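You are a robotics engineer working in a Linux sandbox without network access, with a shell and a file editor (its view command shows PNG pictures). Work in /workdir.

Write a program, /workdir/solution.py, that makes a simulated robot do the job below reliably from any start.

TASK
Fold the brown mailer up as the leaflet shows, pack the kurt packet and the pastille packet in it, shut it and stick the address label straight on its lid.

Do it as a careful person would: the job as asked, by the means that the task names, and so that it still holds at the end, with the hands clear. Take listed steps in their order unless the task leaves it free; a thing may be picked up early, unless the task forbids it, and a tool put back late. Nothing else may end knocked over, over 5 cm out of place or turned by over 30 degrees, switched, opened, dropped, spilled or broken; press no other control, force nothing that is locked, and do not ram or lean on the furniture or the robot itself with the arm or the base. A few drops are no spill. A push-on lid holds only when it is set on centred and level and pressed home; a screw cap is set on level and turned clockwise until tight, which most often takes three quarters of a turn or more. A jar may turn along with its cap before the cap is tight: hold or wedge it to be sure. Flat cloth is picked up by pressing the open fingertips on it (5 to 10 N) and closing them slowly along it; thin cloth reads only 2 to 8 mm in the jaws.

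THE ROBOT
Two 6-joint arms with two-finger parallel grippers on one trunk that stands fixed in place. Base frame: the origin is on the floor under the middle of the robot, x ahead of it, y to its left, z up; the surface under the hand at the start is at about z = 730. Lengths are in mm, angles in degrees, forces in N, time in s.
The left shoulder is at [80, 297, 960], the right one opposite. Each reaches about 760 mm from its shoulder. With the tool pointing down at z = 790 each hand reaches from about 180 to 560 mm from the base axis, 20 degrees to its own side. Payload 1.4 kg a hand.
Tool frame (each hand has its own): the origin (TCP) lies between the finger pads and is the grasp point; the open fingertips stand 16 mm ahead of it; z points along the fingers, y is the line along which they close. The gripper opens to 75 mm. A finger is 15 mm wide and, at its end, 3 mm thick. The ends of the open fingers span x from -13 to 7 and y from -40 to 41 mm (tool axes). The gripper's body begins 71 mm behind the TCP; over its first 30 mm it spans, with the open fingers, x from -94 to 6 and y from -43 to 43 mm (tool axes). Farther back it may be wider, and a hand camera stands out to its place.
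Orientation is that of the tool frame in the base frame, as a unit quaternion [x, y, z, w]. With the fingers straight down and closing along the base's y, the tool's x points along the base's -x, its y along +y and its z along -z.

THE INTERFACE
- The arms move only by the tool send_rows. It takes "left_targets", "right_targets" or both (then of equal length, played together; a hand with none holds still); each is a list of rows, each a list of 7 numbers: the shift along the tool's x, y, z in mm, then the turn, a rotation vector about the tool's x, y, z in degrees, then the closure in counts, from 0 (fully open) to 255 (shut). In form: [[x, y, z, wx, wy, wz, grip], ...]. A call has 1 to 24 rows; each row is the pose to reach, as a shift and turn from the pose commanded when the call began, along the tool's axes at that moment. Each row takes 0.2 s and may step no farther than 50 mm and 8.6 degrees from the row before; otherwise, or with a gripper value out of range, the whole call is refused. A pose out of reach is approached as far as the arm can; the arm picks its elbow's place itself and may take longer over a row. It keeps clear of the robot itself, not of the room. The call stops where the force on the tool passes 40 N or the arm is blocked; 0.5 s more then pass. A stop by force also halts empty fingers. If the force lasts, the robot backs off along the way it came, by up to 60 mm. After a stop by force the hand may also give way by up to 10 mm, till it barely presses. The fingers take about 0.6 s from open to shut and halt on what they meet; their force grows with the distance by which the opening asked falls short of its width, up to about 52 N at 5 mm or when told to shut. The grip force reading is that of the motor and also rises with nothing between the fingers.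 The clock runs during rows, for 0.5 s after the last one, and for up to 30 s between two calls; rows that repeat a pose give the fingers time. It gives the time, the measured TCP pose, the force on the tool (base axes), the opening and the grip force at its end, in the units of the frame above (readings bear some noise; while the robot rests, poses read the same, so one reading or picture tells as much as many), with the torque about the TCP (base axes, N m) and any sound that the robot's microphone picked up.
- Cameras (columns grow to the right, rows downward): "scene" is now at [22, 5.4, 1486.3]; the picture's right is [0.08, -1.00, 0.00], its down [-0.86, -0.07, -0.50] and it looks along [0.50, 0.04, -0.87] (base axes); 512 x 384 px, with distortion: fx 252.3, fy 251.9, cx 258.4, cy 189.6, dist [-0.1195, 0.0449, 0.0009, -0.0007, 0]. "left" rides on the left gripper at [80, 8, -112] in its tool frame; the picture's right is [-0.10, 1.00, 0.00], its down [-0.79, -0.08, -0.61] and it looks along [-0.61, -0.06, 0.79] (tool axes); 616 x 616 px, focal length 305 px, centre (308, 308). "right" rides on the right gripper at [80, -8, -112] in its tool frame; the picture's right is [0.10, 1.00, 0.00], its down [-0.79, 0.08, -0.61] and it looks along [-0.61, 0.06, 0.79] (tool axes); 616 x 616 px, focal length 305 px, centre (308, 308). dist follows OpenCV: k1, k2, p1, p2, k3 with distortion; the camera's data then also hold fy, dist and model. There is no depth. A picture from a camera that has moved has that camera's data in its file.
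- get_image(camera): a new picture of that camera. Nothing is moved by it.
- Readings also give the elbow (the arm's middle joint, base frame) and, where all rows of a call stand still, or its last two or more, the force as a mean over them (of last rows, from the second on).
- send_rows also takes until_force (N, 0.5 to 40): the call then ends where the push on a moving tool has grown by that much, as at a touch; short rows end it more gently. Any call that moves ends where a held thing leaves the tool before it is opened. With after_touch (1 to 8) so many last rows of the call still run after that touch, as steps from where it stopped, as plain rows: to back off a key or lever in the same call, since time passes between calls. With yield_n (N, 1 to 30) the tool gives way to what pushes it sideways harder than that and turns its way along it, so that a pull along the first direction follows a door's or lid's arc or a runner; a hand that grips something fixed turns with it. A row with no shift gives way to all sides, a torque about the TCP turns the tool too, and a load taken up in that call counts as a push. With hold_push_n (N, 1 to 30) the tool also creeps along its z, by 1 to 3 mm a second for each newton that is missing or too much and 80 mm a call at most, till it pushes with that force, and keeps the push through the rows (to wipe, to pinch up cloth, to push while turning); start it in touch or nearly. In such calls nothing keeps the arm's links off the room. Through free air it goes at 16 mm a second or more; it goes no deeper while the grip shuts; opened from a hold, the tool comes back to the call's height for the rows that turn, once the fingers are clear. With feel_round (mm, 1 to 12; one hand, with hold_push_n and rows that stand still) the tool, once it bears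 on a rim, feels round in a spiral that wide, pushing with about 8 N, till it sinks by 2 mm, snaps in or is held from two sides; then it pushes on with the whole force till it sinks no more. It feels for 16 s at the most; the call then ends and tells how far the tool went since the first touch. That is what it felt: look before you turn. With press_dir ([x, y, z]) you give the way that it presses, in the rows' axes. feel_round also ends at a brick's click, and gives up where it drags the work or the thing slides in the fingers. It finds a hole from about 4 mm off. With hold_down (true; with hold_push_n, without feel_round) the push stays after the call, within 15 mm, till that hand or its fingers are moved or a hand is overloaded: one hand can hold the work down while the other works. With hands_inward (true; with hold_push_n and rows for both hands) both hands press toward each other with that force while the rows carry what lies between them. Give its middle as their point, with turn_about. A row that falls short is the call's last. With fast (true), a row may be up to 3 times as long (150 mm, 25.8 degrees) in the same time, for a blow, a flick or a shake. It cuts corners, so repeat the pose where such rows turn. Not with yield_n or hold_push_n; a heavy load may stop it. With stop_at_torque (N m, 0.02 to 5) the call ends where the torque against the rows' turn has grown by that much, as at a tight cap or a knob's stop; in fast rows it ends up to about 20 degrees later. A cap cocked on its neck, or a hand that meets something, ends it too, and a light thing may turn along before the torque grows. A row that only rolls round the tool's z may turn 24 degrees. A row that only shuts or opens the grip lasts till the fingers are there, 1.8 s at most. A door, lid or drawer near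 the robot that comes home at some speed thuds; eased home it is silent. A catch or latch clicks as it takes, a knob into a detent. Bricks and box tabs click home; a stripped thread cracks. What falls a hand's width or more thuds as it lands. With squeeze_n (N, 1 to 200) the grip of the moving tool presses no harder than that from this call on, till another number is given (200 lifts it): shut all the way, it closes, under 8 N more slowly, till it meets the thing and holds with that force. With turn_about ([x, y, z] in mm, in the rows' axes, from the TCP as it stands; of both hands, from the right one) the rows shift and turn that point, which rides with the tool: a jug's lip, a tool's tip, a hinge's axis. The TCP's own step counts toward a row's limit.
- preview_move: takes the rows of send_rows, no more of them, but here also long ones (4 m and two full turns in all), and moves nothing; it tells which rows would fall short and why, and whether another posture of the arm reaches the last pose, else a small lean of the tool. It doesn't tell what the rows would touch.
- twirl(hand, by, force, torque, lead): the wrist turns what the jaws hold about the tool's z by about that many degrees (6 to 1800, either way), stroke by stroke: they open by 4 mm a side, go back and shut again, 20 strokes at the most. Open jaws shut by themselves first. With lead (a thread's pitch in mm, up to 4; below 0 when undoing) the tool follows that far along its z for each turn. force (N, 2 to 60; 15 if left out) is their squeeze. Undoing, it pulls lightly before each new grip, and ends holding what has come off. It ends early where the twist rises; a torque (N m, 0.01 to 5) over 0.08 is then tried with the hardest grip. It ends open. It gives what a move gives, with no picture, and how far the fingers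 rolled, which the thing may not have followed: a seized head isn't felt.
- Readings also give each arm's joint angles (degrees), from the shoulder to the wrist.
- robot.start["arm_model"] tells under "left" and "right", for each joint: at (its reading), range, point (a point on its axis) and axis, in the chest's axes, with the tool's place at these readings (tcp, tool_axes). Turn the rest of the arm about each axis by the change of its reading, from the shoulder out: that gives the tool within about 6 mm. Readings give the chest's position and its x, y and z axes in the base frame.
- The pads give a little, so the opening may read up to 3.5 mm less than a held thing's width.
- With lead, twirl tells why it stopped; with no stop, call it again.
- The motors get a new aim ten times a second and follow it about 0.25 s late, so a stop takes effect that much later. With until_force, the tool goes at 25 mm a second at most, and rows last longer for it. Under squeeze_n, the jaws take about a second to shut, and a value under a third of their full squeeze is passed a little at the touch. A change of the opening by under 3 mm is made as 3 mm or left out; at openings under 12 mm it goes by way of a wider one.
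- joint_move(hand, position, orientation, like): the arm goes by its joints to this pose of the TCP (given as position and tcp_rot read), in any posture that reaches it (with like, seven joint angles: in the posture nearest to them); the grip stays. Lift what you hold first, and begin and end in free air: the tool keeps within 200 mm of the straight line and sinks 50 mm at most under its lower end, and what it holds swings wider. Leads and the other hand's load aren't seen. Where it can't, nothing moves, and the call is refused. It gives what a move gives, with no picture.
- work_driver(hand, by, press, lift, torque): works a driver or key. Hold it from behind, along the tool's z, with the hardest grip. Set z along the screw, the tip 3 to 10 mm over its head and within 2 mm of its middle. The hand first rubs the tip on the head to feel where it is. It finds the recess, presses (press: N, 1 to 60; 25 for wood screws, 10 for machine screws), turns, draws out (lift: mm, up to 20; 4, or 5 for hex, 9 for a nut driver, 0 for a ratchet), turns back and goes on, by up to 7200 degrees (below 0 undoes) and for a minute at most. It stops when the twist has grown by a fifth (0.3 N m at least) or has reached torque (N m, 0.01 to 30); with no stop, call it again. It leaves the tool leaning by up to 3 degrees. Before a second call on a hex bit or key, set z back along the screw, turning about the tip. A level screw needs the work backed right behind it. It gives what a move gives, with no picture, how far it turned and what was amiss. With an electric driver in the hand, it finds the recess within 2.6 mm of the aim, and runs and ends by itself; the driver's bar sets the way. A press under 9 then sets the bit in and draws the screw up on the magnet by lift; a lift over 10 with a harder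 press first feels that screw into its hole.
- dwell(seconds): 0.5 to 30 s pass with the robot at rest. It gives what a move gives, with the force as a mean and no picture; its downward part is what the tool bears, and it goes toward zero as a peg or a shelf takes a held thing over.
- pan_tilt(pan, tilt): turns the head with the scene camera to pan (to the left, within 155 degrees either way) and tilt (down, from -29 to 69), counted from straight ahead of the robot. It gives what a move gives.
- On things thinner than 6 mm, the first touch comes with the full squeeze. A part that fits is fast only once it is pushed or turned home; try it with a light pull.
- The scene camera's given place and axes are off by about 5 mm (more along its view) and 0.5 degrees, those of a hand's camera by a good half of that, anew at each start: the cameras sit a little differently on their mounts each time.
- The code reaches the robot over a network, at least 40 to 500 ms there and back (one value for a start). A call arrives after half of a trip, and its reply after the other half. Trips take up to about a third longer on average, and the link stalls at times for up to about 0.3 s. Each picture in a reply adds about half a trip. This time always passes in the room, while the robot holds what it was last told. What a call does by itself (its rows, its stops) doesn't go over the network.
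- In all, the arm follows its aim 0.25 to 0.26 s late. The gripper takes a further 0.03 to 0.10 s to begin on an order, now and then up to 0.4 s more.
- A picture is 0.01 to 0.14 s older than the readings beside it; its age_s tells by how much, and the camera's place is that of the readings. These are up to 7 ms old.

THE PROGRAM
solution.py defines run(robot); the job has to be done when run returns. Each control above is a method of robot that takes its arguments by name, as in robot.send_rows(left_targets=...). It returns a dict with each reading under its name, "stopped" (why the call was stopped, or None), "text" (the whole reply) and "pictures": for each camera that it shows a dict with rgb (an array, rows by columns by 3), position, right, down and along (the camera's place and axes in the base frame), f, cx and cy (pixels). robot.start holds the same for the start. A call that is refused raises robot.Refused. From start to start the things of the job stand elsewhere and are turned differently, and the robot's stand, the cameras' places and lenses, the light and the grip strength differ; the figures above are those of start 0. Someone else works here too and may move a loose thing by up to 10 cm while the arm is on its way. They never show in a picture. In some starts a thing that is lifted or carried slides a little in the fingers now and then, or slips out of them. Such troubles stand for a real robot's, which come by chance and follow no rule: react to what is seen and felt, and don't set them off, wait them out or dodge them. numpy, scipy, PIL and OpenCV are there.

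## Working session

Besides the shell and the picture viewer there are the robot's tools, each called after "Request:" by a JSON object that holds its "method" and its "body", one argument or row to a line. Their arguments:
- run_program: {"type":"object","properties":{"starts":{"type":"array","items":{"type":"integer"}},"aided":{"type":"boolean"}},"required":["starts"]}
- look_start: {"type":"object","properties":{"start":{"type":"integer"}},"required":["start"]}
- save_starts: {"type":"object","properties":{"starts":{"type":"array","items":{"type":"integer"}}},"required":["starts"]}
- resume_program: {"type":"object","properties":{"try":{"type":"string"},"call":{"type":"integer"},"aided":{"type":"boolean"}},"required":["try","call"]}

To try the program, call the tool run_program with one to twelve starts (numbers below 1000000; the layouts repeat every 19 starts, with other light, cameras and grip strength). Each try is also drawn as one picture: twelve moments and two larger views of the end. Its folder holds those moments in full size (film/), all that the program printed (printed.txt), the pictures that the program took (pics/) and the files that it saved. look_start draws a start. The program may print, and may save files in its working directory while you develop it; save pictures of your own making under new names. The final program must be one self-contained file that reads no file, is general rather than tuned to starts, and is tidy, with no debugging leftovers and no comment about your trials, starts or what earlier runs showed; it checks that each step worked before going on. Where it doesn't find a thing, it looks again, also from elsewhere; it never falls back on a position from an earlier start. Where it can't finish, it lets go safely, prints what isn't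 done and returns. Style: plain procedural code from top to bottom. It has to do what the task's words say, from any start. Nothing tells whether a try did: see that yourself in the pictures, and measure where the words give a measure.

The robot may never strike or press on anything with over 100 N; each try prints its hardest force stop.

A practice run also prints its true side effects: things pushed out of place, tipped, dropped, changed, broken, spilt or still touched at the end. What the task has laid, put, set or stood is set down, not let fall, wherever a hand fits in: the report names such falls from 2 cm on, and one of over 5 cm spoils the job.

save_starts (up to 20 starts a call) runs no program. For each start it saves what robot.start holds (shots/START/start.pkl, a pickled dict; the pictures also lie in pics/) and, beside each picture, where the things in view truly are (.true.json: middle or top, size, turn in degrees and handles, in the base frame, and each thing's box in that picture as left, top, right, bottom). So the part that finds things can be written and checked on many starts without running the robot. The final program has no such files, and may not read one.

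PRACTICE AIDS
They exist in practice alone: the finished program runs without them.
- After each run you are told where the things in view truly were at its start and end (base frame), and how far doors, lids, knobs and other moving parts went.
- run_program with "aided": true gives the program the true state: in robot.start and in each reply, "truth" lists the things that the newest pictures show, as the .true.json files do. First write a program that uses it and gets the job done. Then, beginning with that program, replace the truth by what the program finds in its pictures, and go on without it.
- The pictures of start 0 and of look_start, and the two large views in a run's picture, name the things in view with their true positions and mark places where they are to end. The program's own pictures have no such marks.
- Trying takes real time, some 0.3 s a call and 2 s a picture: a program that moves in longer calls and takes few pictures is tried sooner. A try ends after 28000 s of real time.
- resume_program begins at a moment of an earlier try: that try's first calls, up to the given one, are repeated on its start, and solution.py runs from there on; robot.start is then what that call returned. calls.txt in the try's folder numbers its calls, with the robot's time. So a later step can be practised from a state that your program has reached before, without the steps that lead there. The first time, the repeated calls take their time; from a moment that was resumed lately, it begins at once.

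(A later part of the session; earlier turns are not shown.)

```bash
cd /workdir; cat src/g_fold.py
```

```text
# ---------------------------------------------------------------- creasing

def pin(p, R, load=10):
    """Holds the mailer down with shut fingertips."""
    p = touching(p, R)
    return [way(p + z * UP, R) for z in (10, 4, 0)] + [way(p, R, -press * UP) for press in (2, (2 * load + 6) / 5, (4 * load + 2) / 5, load, load)]


def unpin(h, rise=15):
    at_rest = stay(h, force=(0, 0, 0))
    return [stay(h, force=S.arm[h].force / 2), at_rest, way(at_rest.p + 12 * UP, at_rest.R), way(at_rest.p + rise * UP, at_rest.R, step=45)]


def outward(name):
    return along(*PANELS[name].out)


def finger(R, out, opening):
    """The inner corner of the end of the finger on that side."""
    return vec(4.5, np.sign(R[:, 1] @ out) * opening / 2, 16)


def swung(name, edge, angle, reach=1.0, under=0.0):
    """A point of a panel, a share of the way from its crease to the given edge, with the panel at this angle."""
    panel, edge = PANELS[name], vec(*edge, CARD / 2)
    p = edge - panel.out * ((edge - panel.crease) @ panel.out) * (1 - reach) - under * UP
    return on_panel(name, p, **{name: angle})


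def pry_tuck(x, press):
    """Raises the tuck's edge by friction, far enough for it to stay off the table; False if the finger lost the edge."""
    out, held, holding = outward('tuck'), at(0, 20, CARD), slanted(outward('front'), 35, 12)
    R, start = slanted(out, 12), at(x, 308, 0.5)
    fly({'left': route('left', start + 7 * out + 22 * UP, R, opening=45, point=finger(R, out, 45), over=TABLE + 100),
         'right': route('right', held + 24 * UP, holding, opening=0, over=TABLE + 100)})
    against = pin(held, holding, 12)
    move({'left': [way(start + 7 * out + z * UP, R) for z in (10, 4, 0)] + [way(start + 7 * out, R, -3 * UP, hold=2)], 'right': against})
    floor = np.clip(where('left')[2] - start[2], -5, 5) * UP
    acting = [way(start + floor + gap * out, R, -press * UP - push * out)
              for gap, push in ((4, 2), (2, 3.5), (0, 4.5), (0, 5.5), (0, 6.3), (0, 7), (0, 7.5), (0, 8), (0, 8), (0, 8))]

    def edge(lid):
        return on_panel('tuck', (x, 308, 1), back=min(lid, 9), lid=lid, tuck=min(lid / 4, 4)) + floor

    for a in (0, 0, 0.15, 0.3, 0.6, 1, 1.4, 2, 2.7, 3.5, 4.5, 5.5, 6.5, 7.7, 9, 11, 13, 15, 17, 19, 21, 23, 24, 24):
        radial = unit(edge(a) - on_panel('lid', (x, 127, 1), back=min(a, 9)))
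        acting.append(way(edge(a), R, -8 * radial + min(1.3, a / 6) * np.cross(along(1, 0, 0), radial)))
    move({'left': acting, 'right': [way(against[-1].p, holding, -12 * UP + max(0, -w.force @ out - 2.5) * out) for w in acting]})
    overrun = (edge(24) - where('left')) @ radial;say('  overrun',overrun.round())
    move({'left': [way(edge(18), R, -4 * radial), way(edge(12), R, -1 * radial), way(edge(7) + 8 * out, R), way(edge(6) + 30 * out, R)],
          'right': [way(against[-1].p, holding, -12 * UP + push * out) for push in (1, 0)]})
    return overrun < 20


def break_back():
    """Gets a finger under the raised tuck and lifts it till the back wall's crease gives."""
    out = outward('tuck')
    R = slanted(out, 45, 10)
    edge = on_panel('tuck', (0, 308, 0), back=1, lid=6, tuck=1) if S.box['lid'] < 3 else on_panel('tuck', (0, 308, 0))
    below = edge - min(20, 0.5 * (edge[2] - TABLE)) * UP
    ways = [way(below + 27 * out + 28 * UP, R, opening=75, point=finger(R, out, 75), swing=8), way(below + 17 * out + 7 * UP, R),
            way(below + 10 * out, R, hold=1), way(below - 5 * out, R, step=8), way(below - 25 * out + 8 * UP, R, 0.5 * UP, step=10)]
    for a in (9, 14, 20, 27, 34, 41, 48, 48, 48, 36, 24, 14):
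        ways.append(way(on_panel('tuck', (0, 280, 0), back=max(a, S.box['back']), lid=8, tuck=0), R, 1.2 * UP))
    move({'left': ways + [way(ways[-1].p + 50 * out, R), way(ways[-1].p + 50 * out + 30 * UP, R, opening=0, point=TIP)]})


def tuck_height():
    return on_panel('tuck', (0, 308, 0))[2] - TABLE


def lift_lid_end(least):
    """Creases the blank's back so far that the tuck stands this high off the table."""
    out = outward('tuck')
    for x, press in ((0, 1.8), (-25, 2.6), (25, 1.3), (0, 2.2), (-25, 3.2), (25, 1.8), (0, 2.6), (0, 1.5)):
        try:
            if tuck_height() > 13:
                R, held, holding = slanted(out, 45, 10), at(0, 20, CARD), slanted(-out, 35, 12)
                fly({'left': route('left', at(0, 365, 90), R, opening=75, over=TABLE + 130),
                     'right': route('right', held + 24 * UP, holding, opening=0, over=TABLE + 100)})
                move({'right': pin(held, holding, 12)})
                break_back()
            elif pry_tuck(x, press):
                break_back()
            move({'right': unpin('right', 60)})
        except Stopped:
            recover()
        look({'back': 12, 'lid': 6}, {'back': 1, 'lid': 3}, x=10, y=10)
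        if tuck_height() > least:
            return
        if not is_at(S.first_place, 2) and tuck_height() < 35:
            drag_blank(S.first_place)
    raise GiveUp('the lid could not be lifted off the table')


def beside(h, name, edge, backward):
    """The route that lays an open finger next to a flat panel's edge."""
    out = outward(name)
    R, p = slanted(out, 45, backward), swung(name, edge, 0) + 14 * out + (5.5 + backward / 6) * UP
    return route(h, p + 20 * UP, R, opening=75, point=finger(R, out, 75), over=TABLE + 100) + [way(p + 6 * UP, R), way(p, R)]


def slip_under(h, name, far=34):
    now, out = stay(h), outward(name)
    move({h: [way(now.p - 18 * out + UP, now.R, step=9), way(now.p - far * out + 5 * UP, now.R, step=9, hold=1)]})


def felt_angle(h, name):
    """The angle round a panel's crease at which the fingertip stands."""
    panel = PANELS[name]
    p = apply(inverse(frames(S.box)[panel.parent]), where(h)) - panel.crease
    return np.degrees(np.arctan2(p[2], p @ panel.out))


def raise_front():
    """Tips the blank by pressing its lid down, gets a finger under the front wall and bends it over."""
    out, edge, holding = outward('front'), (30, -126.3), slanted(outward('back'), 35, 12)
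    fly({'left': route('left', on_panel('lid', (0, 215, 30)), holding, opening=0, over=TABLE + 130), 'right': beside('right', 'front', edge, 10)})
    move({'left': [way(at(0, 215, 25), holding, step=15)] + pin(at(0, 215, CARD), holding, 4)})
    slip_under('right', 'front')
    move({'left': unpin('left', 25) + [way(at(0, 205, 90), holding, step=20), way(at(30, 8, 60), holding, step=45), way(at(30, 8, 25), holding)]
          + pin(at(30, 8, CARD), holding, 14)})
    R = stay('right').R

    def at_angle(a, push):
        return way(swung('front', edge, a, 0.82, 1.5), R, frames({**S.box, 'front': a})['front'][:3, 2] * push)

    ways = [way(stay('right').p, R, 1.75 * (UP - out), opening=w, point=finger(R, out, w)) for w in (59, 42, 26)]
    ways += [at_angle(a, push) for a, push in ((22, 4.2), (30, 5.6), (40, 7), (50, 7))]
    for push in (7, 9, 11):
        move({'right': ways + [at_angle(55, push)] * 2})
        ways = [];say('  felt',felt_angle('right', 'front').round())
        if felt_angle('right', 'front') > 58:
            break
    ways = [at_angle(a, np.interp(a, (90, 135), (4.5, 7))) for a in (70, 81, 92, 103, 114, 125, 136, 136, 136)]
    ways += [at_angle(a, push) for a, push in ((120, 2.8), (104, 0.7), (88, 0), (72, 0), (58, 0))]
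    move({'right': ways + [way(ways[-1].p + 30 * (out + UP), R), way(ways[-1].p + 30 * out + 70 * UP, R)]})
    move({'left': unpin('left', 90)})


def stand_lid_up():
    """Pinches the tuck and swings lid and back wall up together, keeping them taut."""
    out, start = outward('back'), dict(S.box)
    held, holding = at(0, 10, CARD), slanted(-out, 22, 12)

    def on_tuck(back, y=274.0, push=0.0, pull=0.0, **more):
        left = np.interp(back, (start['back'], 60), (1, 0))
        bends = {'back': back, 'lid': start['lid'] * left - 4 * (1 - left), 'tuck': start['tuck'] * left}
        T = frames({**S.box, **bends})['tuck']
        R = slanted(out, min(66, 90 - sum(bends.values())), np.interp(S.box['y'], (-10, 90), (20, 42)))
        return way(apply(T, (-5, y, CARD / 2)), R, push * T[:3, 2] + pull * T[:3, 1], swing=8.3, step=45, **more)

    first = on_tuck(start['back'], 335)
    fly({'left': route('left', first.p, first.R, opening=60, over=TABLE + 150),
         'right': route('right', held + 24 * UP, holding, opening=0, over=TABLE + 100)})
    ways = [on_tuck(start['back'], 305), on_tuck(start['back'], hold=1), on_tuck(start['back'], opening=0, hold=3)]
    move({'left': ways, 'right': pin(held, holding, 14)})
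    ways = [on_tuck(a, push=1.8, pull=np.interp(a, (45, 70), (3.5, 0))) for a in np.r_[start['back'] + 2, np.arange(start['back'] + 6, 98, 7), 98]]
    ways += [on_tuck(a) for a in (90, 78, 66, 56)]
    move({'left': ways + [on_tuck(52, opening=60, hold=2), on_tuck(52, 310), on_tuck(52, 345)]})
    move({'right': unpin('right', 60)})


def raise_back():
    """Bends the back wall far over with shut fingertips, so that it stays well up."""
    out, start = outward('back'), S.box['back']
    backward = np.interp(S.box['y'], (-10, 90), (20, 36))
    R, held, holding = slanted(out, 63, backward), at(0, -18, CARD), slanted(-out, 18, 12)

    def behind(back, push=0.0):
        T = frames({**S.box, 'back': back})['back']
        return way(apply(T, (0, 114, -4)), slanted(out, np.interp(back, (55, 90), (63, 52)), backward), push * T[:3, 2], step=45)

    fly({'left': [way(at(0, 320, 170), stay('left').R, opening=0, step=45), way(at(0, 300, 70), R, step=45, swing=14), way(at(0, 220, 30), R, step=45)],
         'right': route('right', held + 24 * UP, holding, opening=0)})
    ways = [way(at(0, y, z), R) for y, z in ((200, 24), (180, 20), (165, 18), (150, 16), (140, 16), (130, 16), (121, 17), (113, 18))]
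    ways += [behind(a, np.interp(a, (start, 110, 126), (1, 4.2, 7.5))) for a in np.r_[np.linspace(start + 4, 126, 9), 126, 126]]
    ways += [behind(a, push) for a, push in ((112, 3), (95, 1), (75, 0), (55, 0))]
    against = pin(held, holding, 14)
    against += [way(against[-1].p, holding, against[-1].force + max(0, -w.force @ out - 3) * out) for w in ways[8:]]
    move({'left': ways + [way(at(0, 170, 60), R), way(at(0, 290, 150), R, step=45)], 'right': against})
    move({'right': unpin('right', 90)})


def ready(h):
    """The route to a place beside the mailer from which the hand's camera sees it."""
    return route(h, at(200 * ACROSS[h], -30, 150), slanted(outward(h + ' outer'), 20, 5), over=TABLE + 130)


def front_grip(h, place=None, angle=85, x=35):
    """Where a hand pinches the upright front wall with the mailer at this place."""
    box = {**S.box, **dict(zip(PLACE, place_of(S.box) if place is None else place)), 'front': angle}
    return apply(frames(box)['front'], (x * ACROSS[h], -104, CARD / 2)), rz(box['yaw']) @ rx(85 - angle) @ rz(90 - 90 * SIDE[h]) @ ry(-23) @ DOWN


def take_front(h, others, **grip):
    p, R = front_grip(h, **grip)
    start = p + 10 * outward('front')
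    fly({h: route(h, start + 45 * UP, R, opening=60, over=TABLE + 135), **others})
    move({h: [way(start + 15 * UP, R), way(start, R, hold=1), way(p, R, opening=0, hold=3)]})


def leave_front(h, p, spring=6):
    R, aside = stay(h).R, p + spring * outward('front')
    return [way(p, R), way(aside, R, opening=50, hold=2), way(aside - 60 * R[:, 2], R)]


def slide_to(h, goal):
    """Takes the mailer by its front wall and slides it to another place."""
    take_front(h, {OTHER[h]: ready(OTHER[h])} if abs(wrap(goal[2] - S.box['yaw'])) < 30 else {}, angle=90, x=55)
    path = best_path(outline(S.box), place_of(S.box), goal, held=True)
    length = max(abs(path[-1, 2] - path[0, 2]) / 6, np.linalg.norm(path[-1, :2] - path[0, :2]) / 20)
    places = [[np.interp(t, np.linspace(0, 1, len(path)), c) for c in path.T] for t in eased(length, 1)]
    move({h: [way(*front_grip(h, place, 90, 55), step=45, swing=8.3) for place in places + places[-1:]]})
    S.box.update(zip(PLACE, goal))
    move({h: leave_front(h, stay(h).p, 9)})
    fly({h: ready(h) for h in SIDE})


def bring_to(h, goal):
    """Slides the mailer to this place till a look shows it there."""
    for _ in range(4):
        before = dict(zip(PLACE, place_of(S.box)))
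        try:
            slide_to(h, goal)
        except Stopped:
            recover()
        look({**dict(zip(PLACE, goal)), 'front': 69}, before, x=12, y=12, yaw=6)
        if is_at(goal, 1.3):
            return
    raise GiveUp('the mailer would not slide into place')


def carry_round():
    """Turns the mailer so that its sides point to the two arms."""
    R = front_grip('left')[1]
    fly({'right': rest('right'), 'left': [way(at(0, 290, 150), stay('left').R), way(at(-20, 280, 255), R, step=45, swing=14),
                                          way(at(-35, 170, 255), R, step=60), way(at(-35, -40, 130), R, step=70)]})
    bring_to('left', S.place_for['right'])


def pushing(p, R, way_on):
    """Where the shut fingertips are when their end touches p on its way in this direction."""
    return p + 5.5 * R[:, 0] - way_on * (abs(way_on @ R) @ (8, 3, 0))


def ear_ways(h, wall):
    """Ways for shut fingertips that get behind an ear and bend it far in; its wall gives as it is pushed."""
    name, out, back = '%s %s ear' % (h, wall), outward(h + ' outer'), wall == 'back'
    ways = []
    for a, push in ((-40, 0), (-24, 0), (-8, 0.3), (8, 1.2), *((a, 2.1) for a in range(22, 62, 13)), *((a, 1.7) for a in range(75, 168, 14)),
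                    (168, 2.5), (168, 2.5), (146, 0.5), (121, 0), (96, 0), (71, 0)):
        R = slanted(out, np.interp(a, (20, 90), (45, 30)), np.interp(a, (20, 110), (5, 15) if back else (14, 8)))
        T = frames({**S.box, name: a, wall: S.box[wall] + 8 * push * cos(a)})[name]
        p = apply(T, (ACROSS[h] * np.interp(a, (40, 100), (133, 140)), 93 if back else -93, 0))
        ways.append(way(np.maximum(pushing(p, R, T[:3, 2]), touching(vec(p[0], p[1], TABLE + 7), R) * UP - (999, 999, 0)), R, push * T[:3, 2]))
    return ways


def across(h, x, z, y=-10):
    """A point so far out toward this hand's side, and so high."""
    return at(ACROSS[h] * x, y, z)


def fold_ears(h):
    """Bends in those ears of a side that still stand out while the other hand holds the base down."""
    other, out = OTHER[h], outward(h + ' outer')
    held, holding = across(h, 15, CARD), slanted(-out, 25, 12)
    for k, wall in enumerate(wall for wall in ('front', 'back') if S.box['%s %s ear' % (h, wall)] < 60):
        ways = ear_ways(h, wall)
        routes = {h: route(h, ways[0].p + 45 * out + 25 * UP, ways[0].R, opening=0, over=TABLE + 120)}
        fly(routes if k else {**routes, other: route(other, held + 24 * UP, holding, opening=0, over=TABLE + 120)})
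        ways = [way(ways[0].p + 20 * out + 5 * UP, ways[0].R, hold=0 if k else 2)] + ways + [way(ways[-1].p + 60 * UP + 15 * out, ways[-1].R)]
        move({h: ways} if k else {h: ways, other: pin(held, holding, 14)})
    move({other: unpin(other, 100)})


def raise_side(h):
    """Lifts the mailer by its front wall to get a finger under a side flap, sets it down and bends the flap upright."""
    other, outer, edge, out = OTHER[h], h + ' outer', (ACROSS[h] * 229.3, -10), outward(h + ' outer')
    take_front(other, {h: beside(h, outer, edge, 28)})
    p, R = front_grip(other)
    move({other: way(p + 42 * UP + 8 * outward('back'), R, step=15)})
    slip_under(h, outer, 28)
    under = stay(h)
    ways = [way(under.p, under.R, opening=w, point=finger(under.R, out, w)) for w in (68, 61, 54, 47, 40, 40, 40, 40)]
    for a, push in ((14, 1), (22, 1.7), *((a, 2) for a in range(32, 93, 10)), (98, 2), (98, 2), (85, 1), (70, 0.3), (55, 0), (40, 0), (28, 0)):
        ways.append(way(swung(outer, edge, a, 0.83, 1.5), under.R, push * (cos(a) * UP - sin(a) * out)))
    move({h: ways + [way(ways[-1].p + 50 * out + 15 * UP, under.R), way(ways[-1].p + 60 * out + 80 * UP, under.R)],
          other: [way(p + z * UP, R) for z in (24, 12, 6, 3, 0)] + [way(p, R, -press * UP) for press in (2, 5, 8)]})
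    move({other: [way(p, R, -3 * UP)] + leave_front(other, p)})


def hold_ends(h):
    """Pinches a back ear and bears down on it till the back wall is upright; the fingers then lie on the front ear and keep that wall up too."""
    other, name, start, out = OTHER[h], h + ' back ear', S.box['back'], outward(h + ' outer')
    backward = np.interp(reach_to(h, across(h, 95, 0, 60)), (455, 505), (6, 22))

    def on_ear(back, press=0.0, above=0.0, **more):
        share = np.interp(back, (start, 90), (0, 1))
        p = on_panel(name, (ACROSS[h] * 146, 97, CARD / 2), **{'back': back, name: 88})
        to_crease = unit(np.cross(out, np.cross(at(0, 64, 0) - p, out)))
        return way(p + above * UP, slanted(out, -2, backward + (58 - backward) * share), press * (0.8 * (1 - share) * (to_crease + UP) - UP), **more)

    first = on_ear(start, above=50)
    take_front(other, {h: route(h, first.p, first.R, opening=36, over=TABLE + 120)}, angle=90, x=50)
    move({h: [on_ear(start, above=15), on_ear(start, hold=1), on_ear(start, opening=0, hold=4)], other: stay(other, force=-3 * UP)}, squeeze_n=10)
    move({h: [on_ear(start, 4)] + [on_ear(a, 8) for a in np.linspace(start, 92, 8)] + [on_ear(92, 10, hold=2)]})
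    move({h: stay(h, hold=1), other: stay(other)}, squeeze_n=200)
    move({other: leave_front(other, stay(other).p, 0)})
    S.box.update({'front': 88, 'back': 88, name: 90})


def roll_over(h, ease):
    """Pushes a side flap upright and over the ears with one finger, backs its wall with the other and pinches it shut."""
    other, outer, top, inner, out = OTHER[h], h + ' outer', h + ' top', h + ' inner', outward(h + ' outer')

    def straddle(wall, bend, inward, down, clear=0.0):
        first = min(0.75 * bend, 90)
        T = frames({**S.box, outer: wall, top: first, inner: bend - first})
        outside = apply(T[outer], (ACROSS[h] * 147, 20, -np.interp(bend, (60, 105), (9, 0))))
        inside = apply(T[inner], (ACROSS[h] * np.interp(bend, (50, 110), (203, 210)), 20, -clear))
        span = inside - outside
        R = slanted(out, np.clip(np.degrees(np.arctan2(span[2], -span @ out)), 0, 56) if wall > 80 else 56, np.interp(bend, (80, 160), (30, 48)))
        closing = R[:, 1] * np.sign(-R[:, 1] @ out)
        opening = span @ closing if bend > 40 else np.interp(wall, (50, 88), (30, 62))
        return way(inside - closing * opening / 2, R, -inward * out - down * UP, opening=opening, point=TIP, swing=8.3)

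    ways = [straddle(*k) for k in ((30, 0, 0, 0, 8), (44, 0, 0.1, -0.1), (58, 0, 0.6, -0.4), (72, 2, 1.1, -0.4), (84, 4, 1.6, -0.2), (91, 8, 2.6, 0.3),
                                   (92, 20, 3.8, 1.4), (92, 32, 4.3, 2.6), (92, 44, 4, 3.6), (92, 56, 3.3, 4.1), (92, 68, 2.6, 4.1), *[(91, 80, 2, 4)] * 4,
                                   (91, 92, 1.7, 4), (90, 104, 1.4, 4.5), (90, 116, 1.2, 5.8), (90, 126, 1, 7), (90, 134, 1, 7.5),
                                   (90, 142, 1, 7.5), (90, 150, 1, 7), (90, 162, 1.2, 5), (90, 174, 1.5, 3))]
    fly({h: route(h, ways[0].p + 45 * out + 10 * UP, ways[0].R, opening=30, over=TABLE + 150)})
    ways += [way(ways[-1].p, ways[-1].R, -3 * UP, opening=0, hold=2)]
    held = stay(other)
    easing = np.interp(np.arange(len(ways)), (10, 13), (0, 1)) * ease
    before = S.clicks
    others = [way(held.p + 6 * e * UP, held.R, held.force * (1 - e) - 0.8 * (w.force @ out) * out) for e, w in zip(easing, ways)]
    for a, b in zip(SPLIT, SPLIT[1:]):
        move({h: ways[a:b], other: others[a:b]});fine(h,'roll%d'%b)
    fine(h,'pinched')
    clicked = drop_tabs(h, before)
    S.box.update({outer: 90, top: 90, inner: 90})
    return clicked


def drop_tabs(h, before):
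    """Keeps a light pinch on the rolled wall and presses on its ridge with the palm; True if the tabs click."""
    R, ridge = slanted(outward(h + ' outer'), -3, 52), across(h, 95, 67, -47)
    move({h: [stay(h, hold=1)]}, squeeze_n=7);fine(h,'eased')
    for presses in ((5, 9, 13, 13), (16, 18, 18, 18), (21, 21, 21, 21)):
        move({h: [way(ridge, R, -press * UP, point=PALM) for press in presses]});fine(h,'pressed%d'%presses[-1]);say(S.clicks-before,S.last[h+'_ft_force'])
        if S.clicks >= before + 2:
            break
    move({h: [way(ridge, R, -8 * UP), way(ridge, R, -3 * UP, opening=24, hold=1), way(ridge + 10 * UP, R), way(ridge + 75 * UP, R)]}, squeeze_n=200);fine(h,'let go')
    return S.clicks >= before + 2


def seat_tabs(h):
    """Presses on the ridge of a rolled side, so that its tabs go home."""
    ridge = across(h, 101, 66)
    R = lean(S.box['yaw'] + 90 + 90 * SIDE[h], np.interp(reach_to(h, ridge), (450, 530), (0, 24)))
    fly({h: route(h, ridge + 25 * UP, R, opening=40)})
    move({h: pin(ridge, R, 13) + unpin(h, 30)})


def take_side(h):
    """Pinches a rolled side wall."""
    R, p = slanted(outward(h + ' outer'), 0, 22), across(h, 95, 40)
    fly({h: route(h, p - 65 * R[:, 2], R, opening=40)})
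    move({h: [way(p, R, step=20, hold=1), way(p, R, opening=0, hold=3)]})


def slide_by_side(goal, press):
    """Slides the mailer, pinched by its left wall, to this place and bears down on it there."""
    start, R, ways = place_of(S.box), stay('left').R, []
    for t in eased(max(np.linalg.norm((goal - start)[:2]) / 20, abs(goal[2] - start[2]) / 5), 1):
        S.box.update(zip(PLACE, start + t * (goal - start)))
        ways.append(way(across('left', 95, 40), rz(t * (goal[2] - start[2])) @ R))
    move({'left': ways + [way(ways[-1].p, ways[-1].R, -share * press * UP) for share in (0, 0.4, 1)]})


def lock_side(h):
    """Rolls a side flap over till its tabs click, then presses them home."""
    if any(roll_over(h, h == 'left') for _ in range(2)):
        S.locked.add(h)


def lock_left_side():
    hold_ends('right');S.only='^[FB]|^[oit]L';brief('held')
    lock_side('left')
    held = stay('right')
    move({'right': [way(held.p, held.R, opening=30, hold=2)] + [way(held.p - 50 * held.R[:, 2] + z * UP, held.R) for z in (25, 90)]})
    fly({h: ready(h) for h in SIDE})
    S.box.update(front=87, back=89)


def lock_right_side():
    """Takes the mailer by its rolled side to where the other side has room, and from there to its place for packing."""
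    take_side('left')
    slide_by_side(S.place_for['right'], 10)
    look(x=8, y=8, yaw=4)
    lock_side('right')
    fly({'right': route('right', vec(410, -170, TABLE + 160), slanted(own_side('right'), 20, 5), over=TABLE + 130)})
    slide_by_side(vec(463, 40, -90), 0)
    held = stay('left')
    move({'left': [way(held.p, held.R, opening=36, hold=2), way(held.p - 75 * held.R[:, 2], held.R)]})
    fly({h: ready(h) for h in SIDE})
```

Request:
{"method": "resume_program", "body": {
  "try": "065_start209",
  "call": 204,
  "aided": true
}}

```text
start 209: the program ran to its end; ended at 561 s after 118 calls; force stops 2, the hardest at 40 N; side effects: none; picture: runs/066_start209/film.png
truly, at the start (base frame, mm): brown mailer middle [418.0, 52.0, 731.0], turned -132.0 degrees; kurt packet middle [549.0, 519.0, 740.0], turned 119.0 degrees; brown mailer inside top [421.0, 49.0, 733.0], turned -132.0 degrees; pastille packet middle [305.0, 373.0, 739.0], turned 162.0 degrees; address label middle [431.0, -371.0, 805.0], turned -67.0 degrees; label feeder middle [462.0, -358.0, 767.0], turned -67.0 degrees; brown mailer left front ear middle [429.0, 207.0, 731.0], turned to -0.0 degrees (shut 90.0, open 0.0); brown mailer front wall middle [347.0, 115.0, 731.0], turned to 0.0 degrees (shut 90.0, open 0.0); brown mailer left outer wall middle [504.0, 149.0, 731.0], turned to 0.0 degrees (shut 90.0, open 0.0); brown mailer left wall top middle [527.0, 175.0, 731.0], turned to 0.0 degrees (shut 90.0, open 0.0); brown mailer right front ear middle [265.0, 22.0, 731.0], turned to -0.0 degrees (shut 90.0, open 0.0); brown mailer left inner wall middle [550.0, 201.0, 731.0], turned to 0.0 degrees (shut 90.0, open 0.0); brown mailer right outer wall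 middle [332.0, -45.0, 731.0], turned to 0.0 degrees (shut 90.0, open 0.0); brown mailer left back ear middle [570.0, 82.0, 731.0], turned to 0.0 degrees (shut 90.0, open 0.0); brown mailer back wall middle [490.0, -11.0, 731.0], turned to -0.0 degrees (shut 90.0, open 0.0); brown mailer right wall top middle [309.0, -71.0, 731.0], turned to 0.0 degrees (shut 90.0, open 0.0)
truly, at the end (base frame, mm): brown mailer middle [529.0, 321.0, 731.0], turned -100.0 degrees; kurt packet middle [550.0, 522.0, 740.0], turned 118.0 degrees; brown mailer inside top [533.0, 321.0, 733.0], turned -100.0 degrees; pastille packet middle [305.0, 373.0, 739.0], turned 162.0 degrees; address label middle [431.0, -371.0, 805.0], turned -67.0 degrees; brown mailer front wall middle [466.0, 333.0, 763.0], turned to 90.2 degrees (shut 90.0, open 0.0); label feeder middle [462.0, -358.0, 767.0], turned -67.0 degrees; brown mailer left wall top middle [546.0, 415.0, 795.0], turned to 89.2 degrees (shut 90.0, open 0.0); brown mailer left outer wall middle [546.0, 418.0, 763.0], turned to 89.6 degrees (shut 90.0, open 0.0); brown mailer left inner wall middle [545.0, 411.0, 764.0], turned to 90.2 degrees (shut 90.0, open 0.0)
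truly, parts that move: brown mailer left front ear turns from 90 (shut) to 0 (open) degrees: -0 at the start, -0.5 to 95 on the way, 89.6 at the end; brown mailer front wall turns from 90 (shut) to 0 (open) degrees: 0 at the start, 0 to 95.8 on the way, 90.2 at the end; brown mailer left outer wall turns from 90 (shut) to 0 (open) degrees: 0 at the start, -0.5 to 90.6 on the way, 89.6 at the end; brown mailer left wall top turns from 90 (shut) to 0 (open) degrees: 0 at the start, -0.6 to 92.2 on the way, 89.2 at the end; brown mailer right front ear turns from 90 (shut) to 0 (open) degrees: -0 at the start, -0.5 to 93.9 on the way, 85.9 at the end; brown mailer left inner wall turns from 90 (shut) to 0 (open) degrees: 0 at the start, -0.5 to 124.9 on the way, 90.2 at the end; brown mailer right outer wall turns from 90 (shut) to 0 (open) degrees: 0 at the start, -0.2 to 49.8 on the way, 32.3 at the end; brown mailer left back ear turns from 90 (shut) to 0 (open) degrees: 0 at the start, 0 to 95 on the way, 89.6 at the end
```

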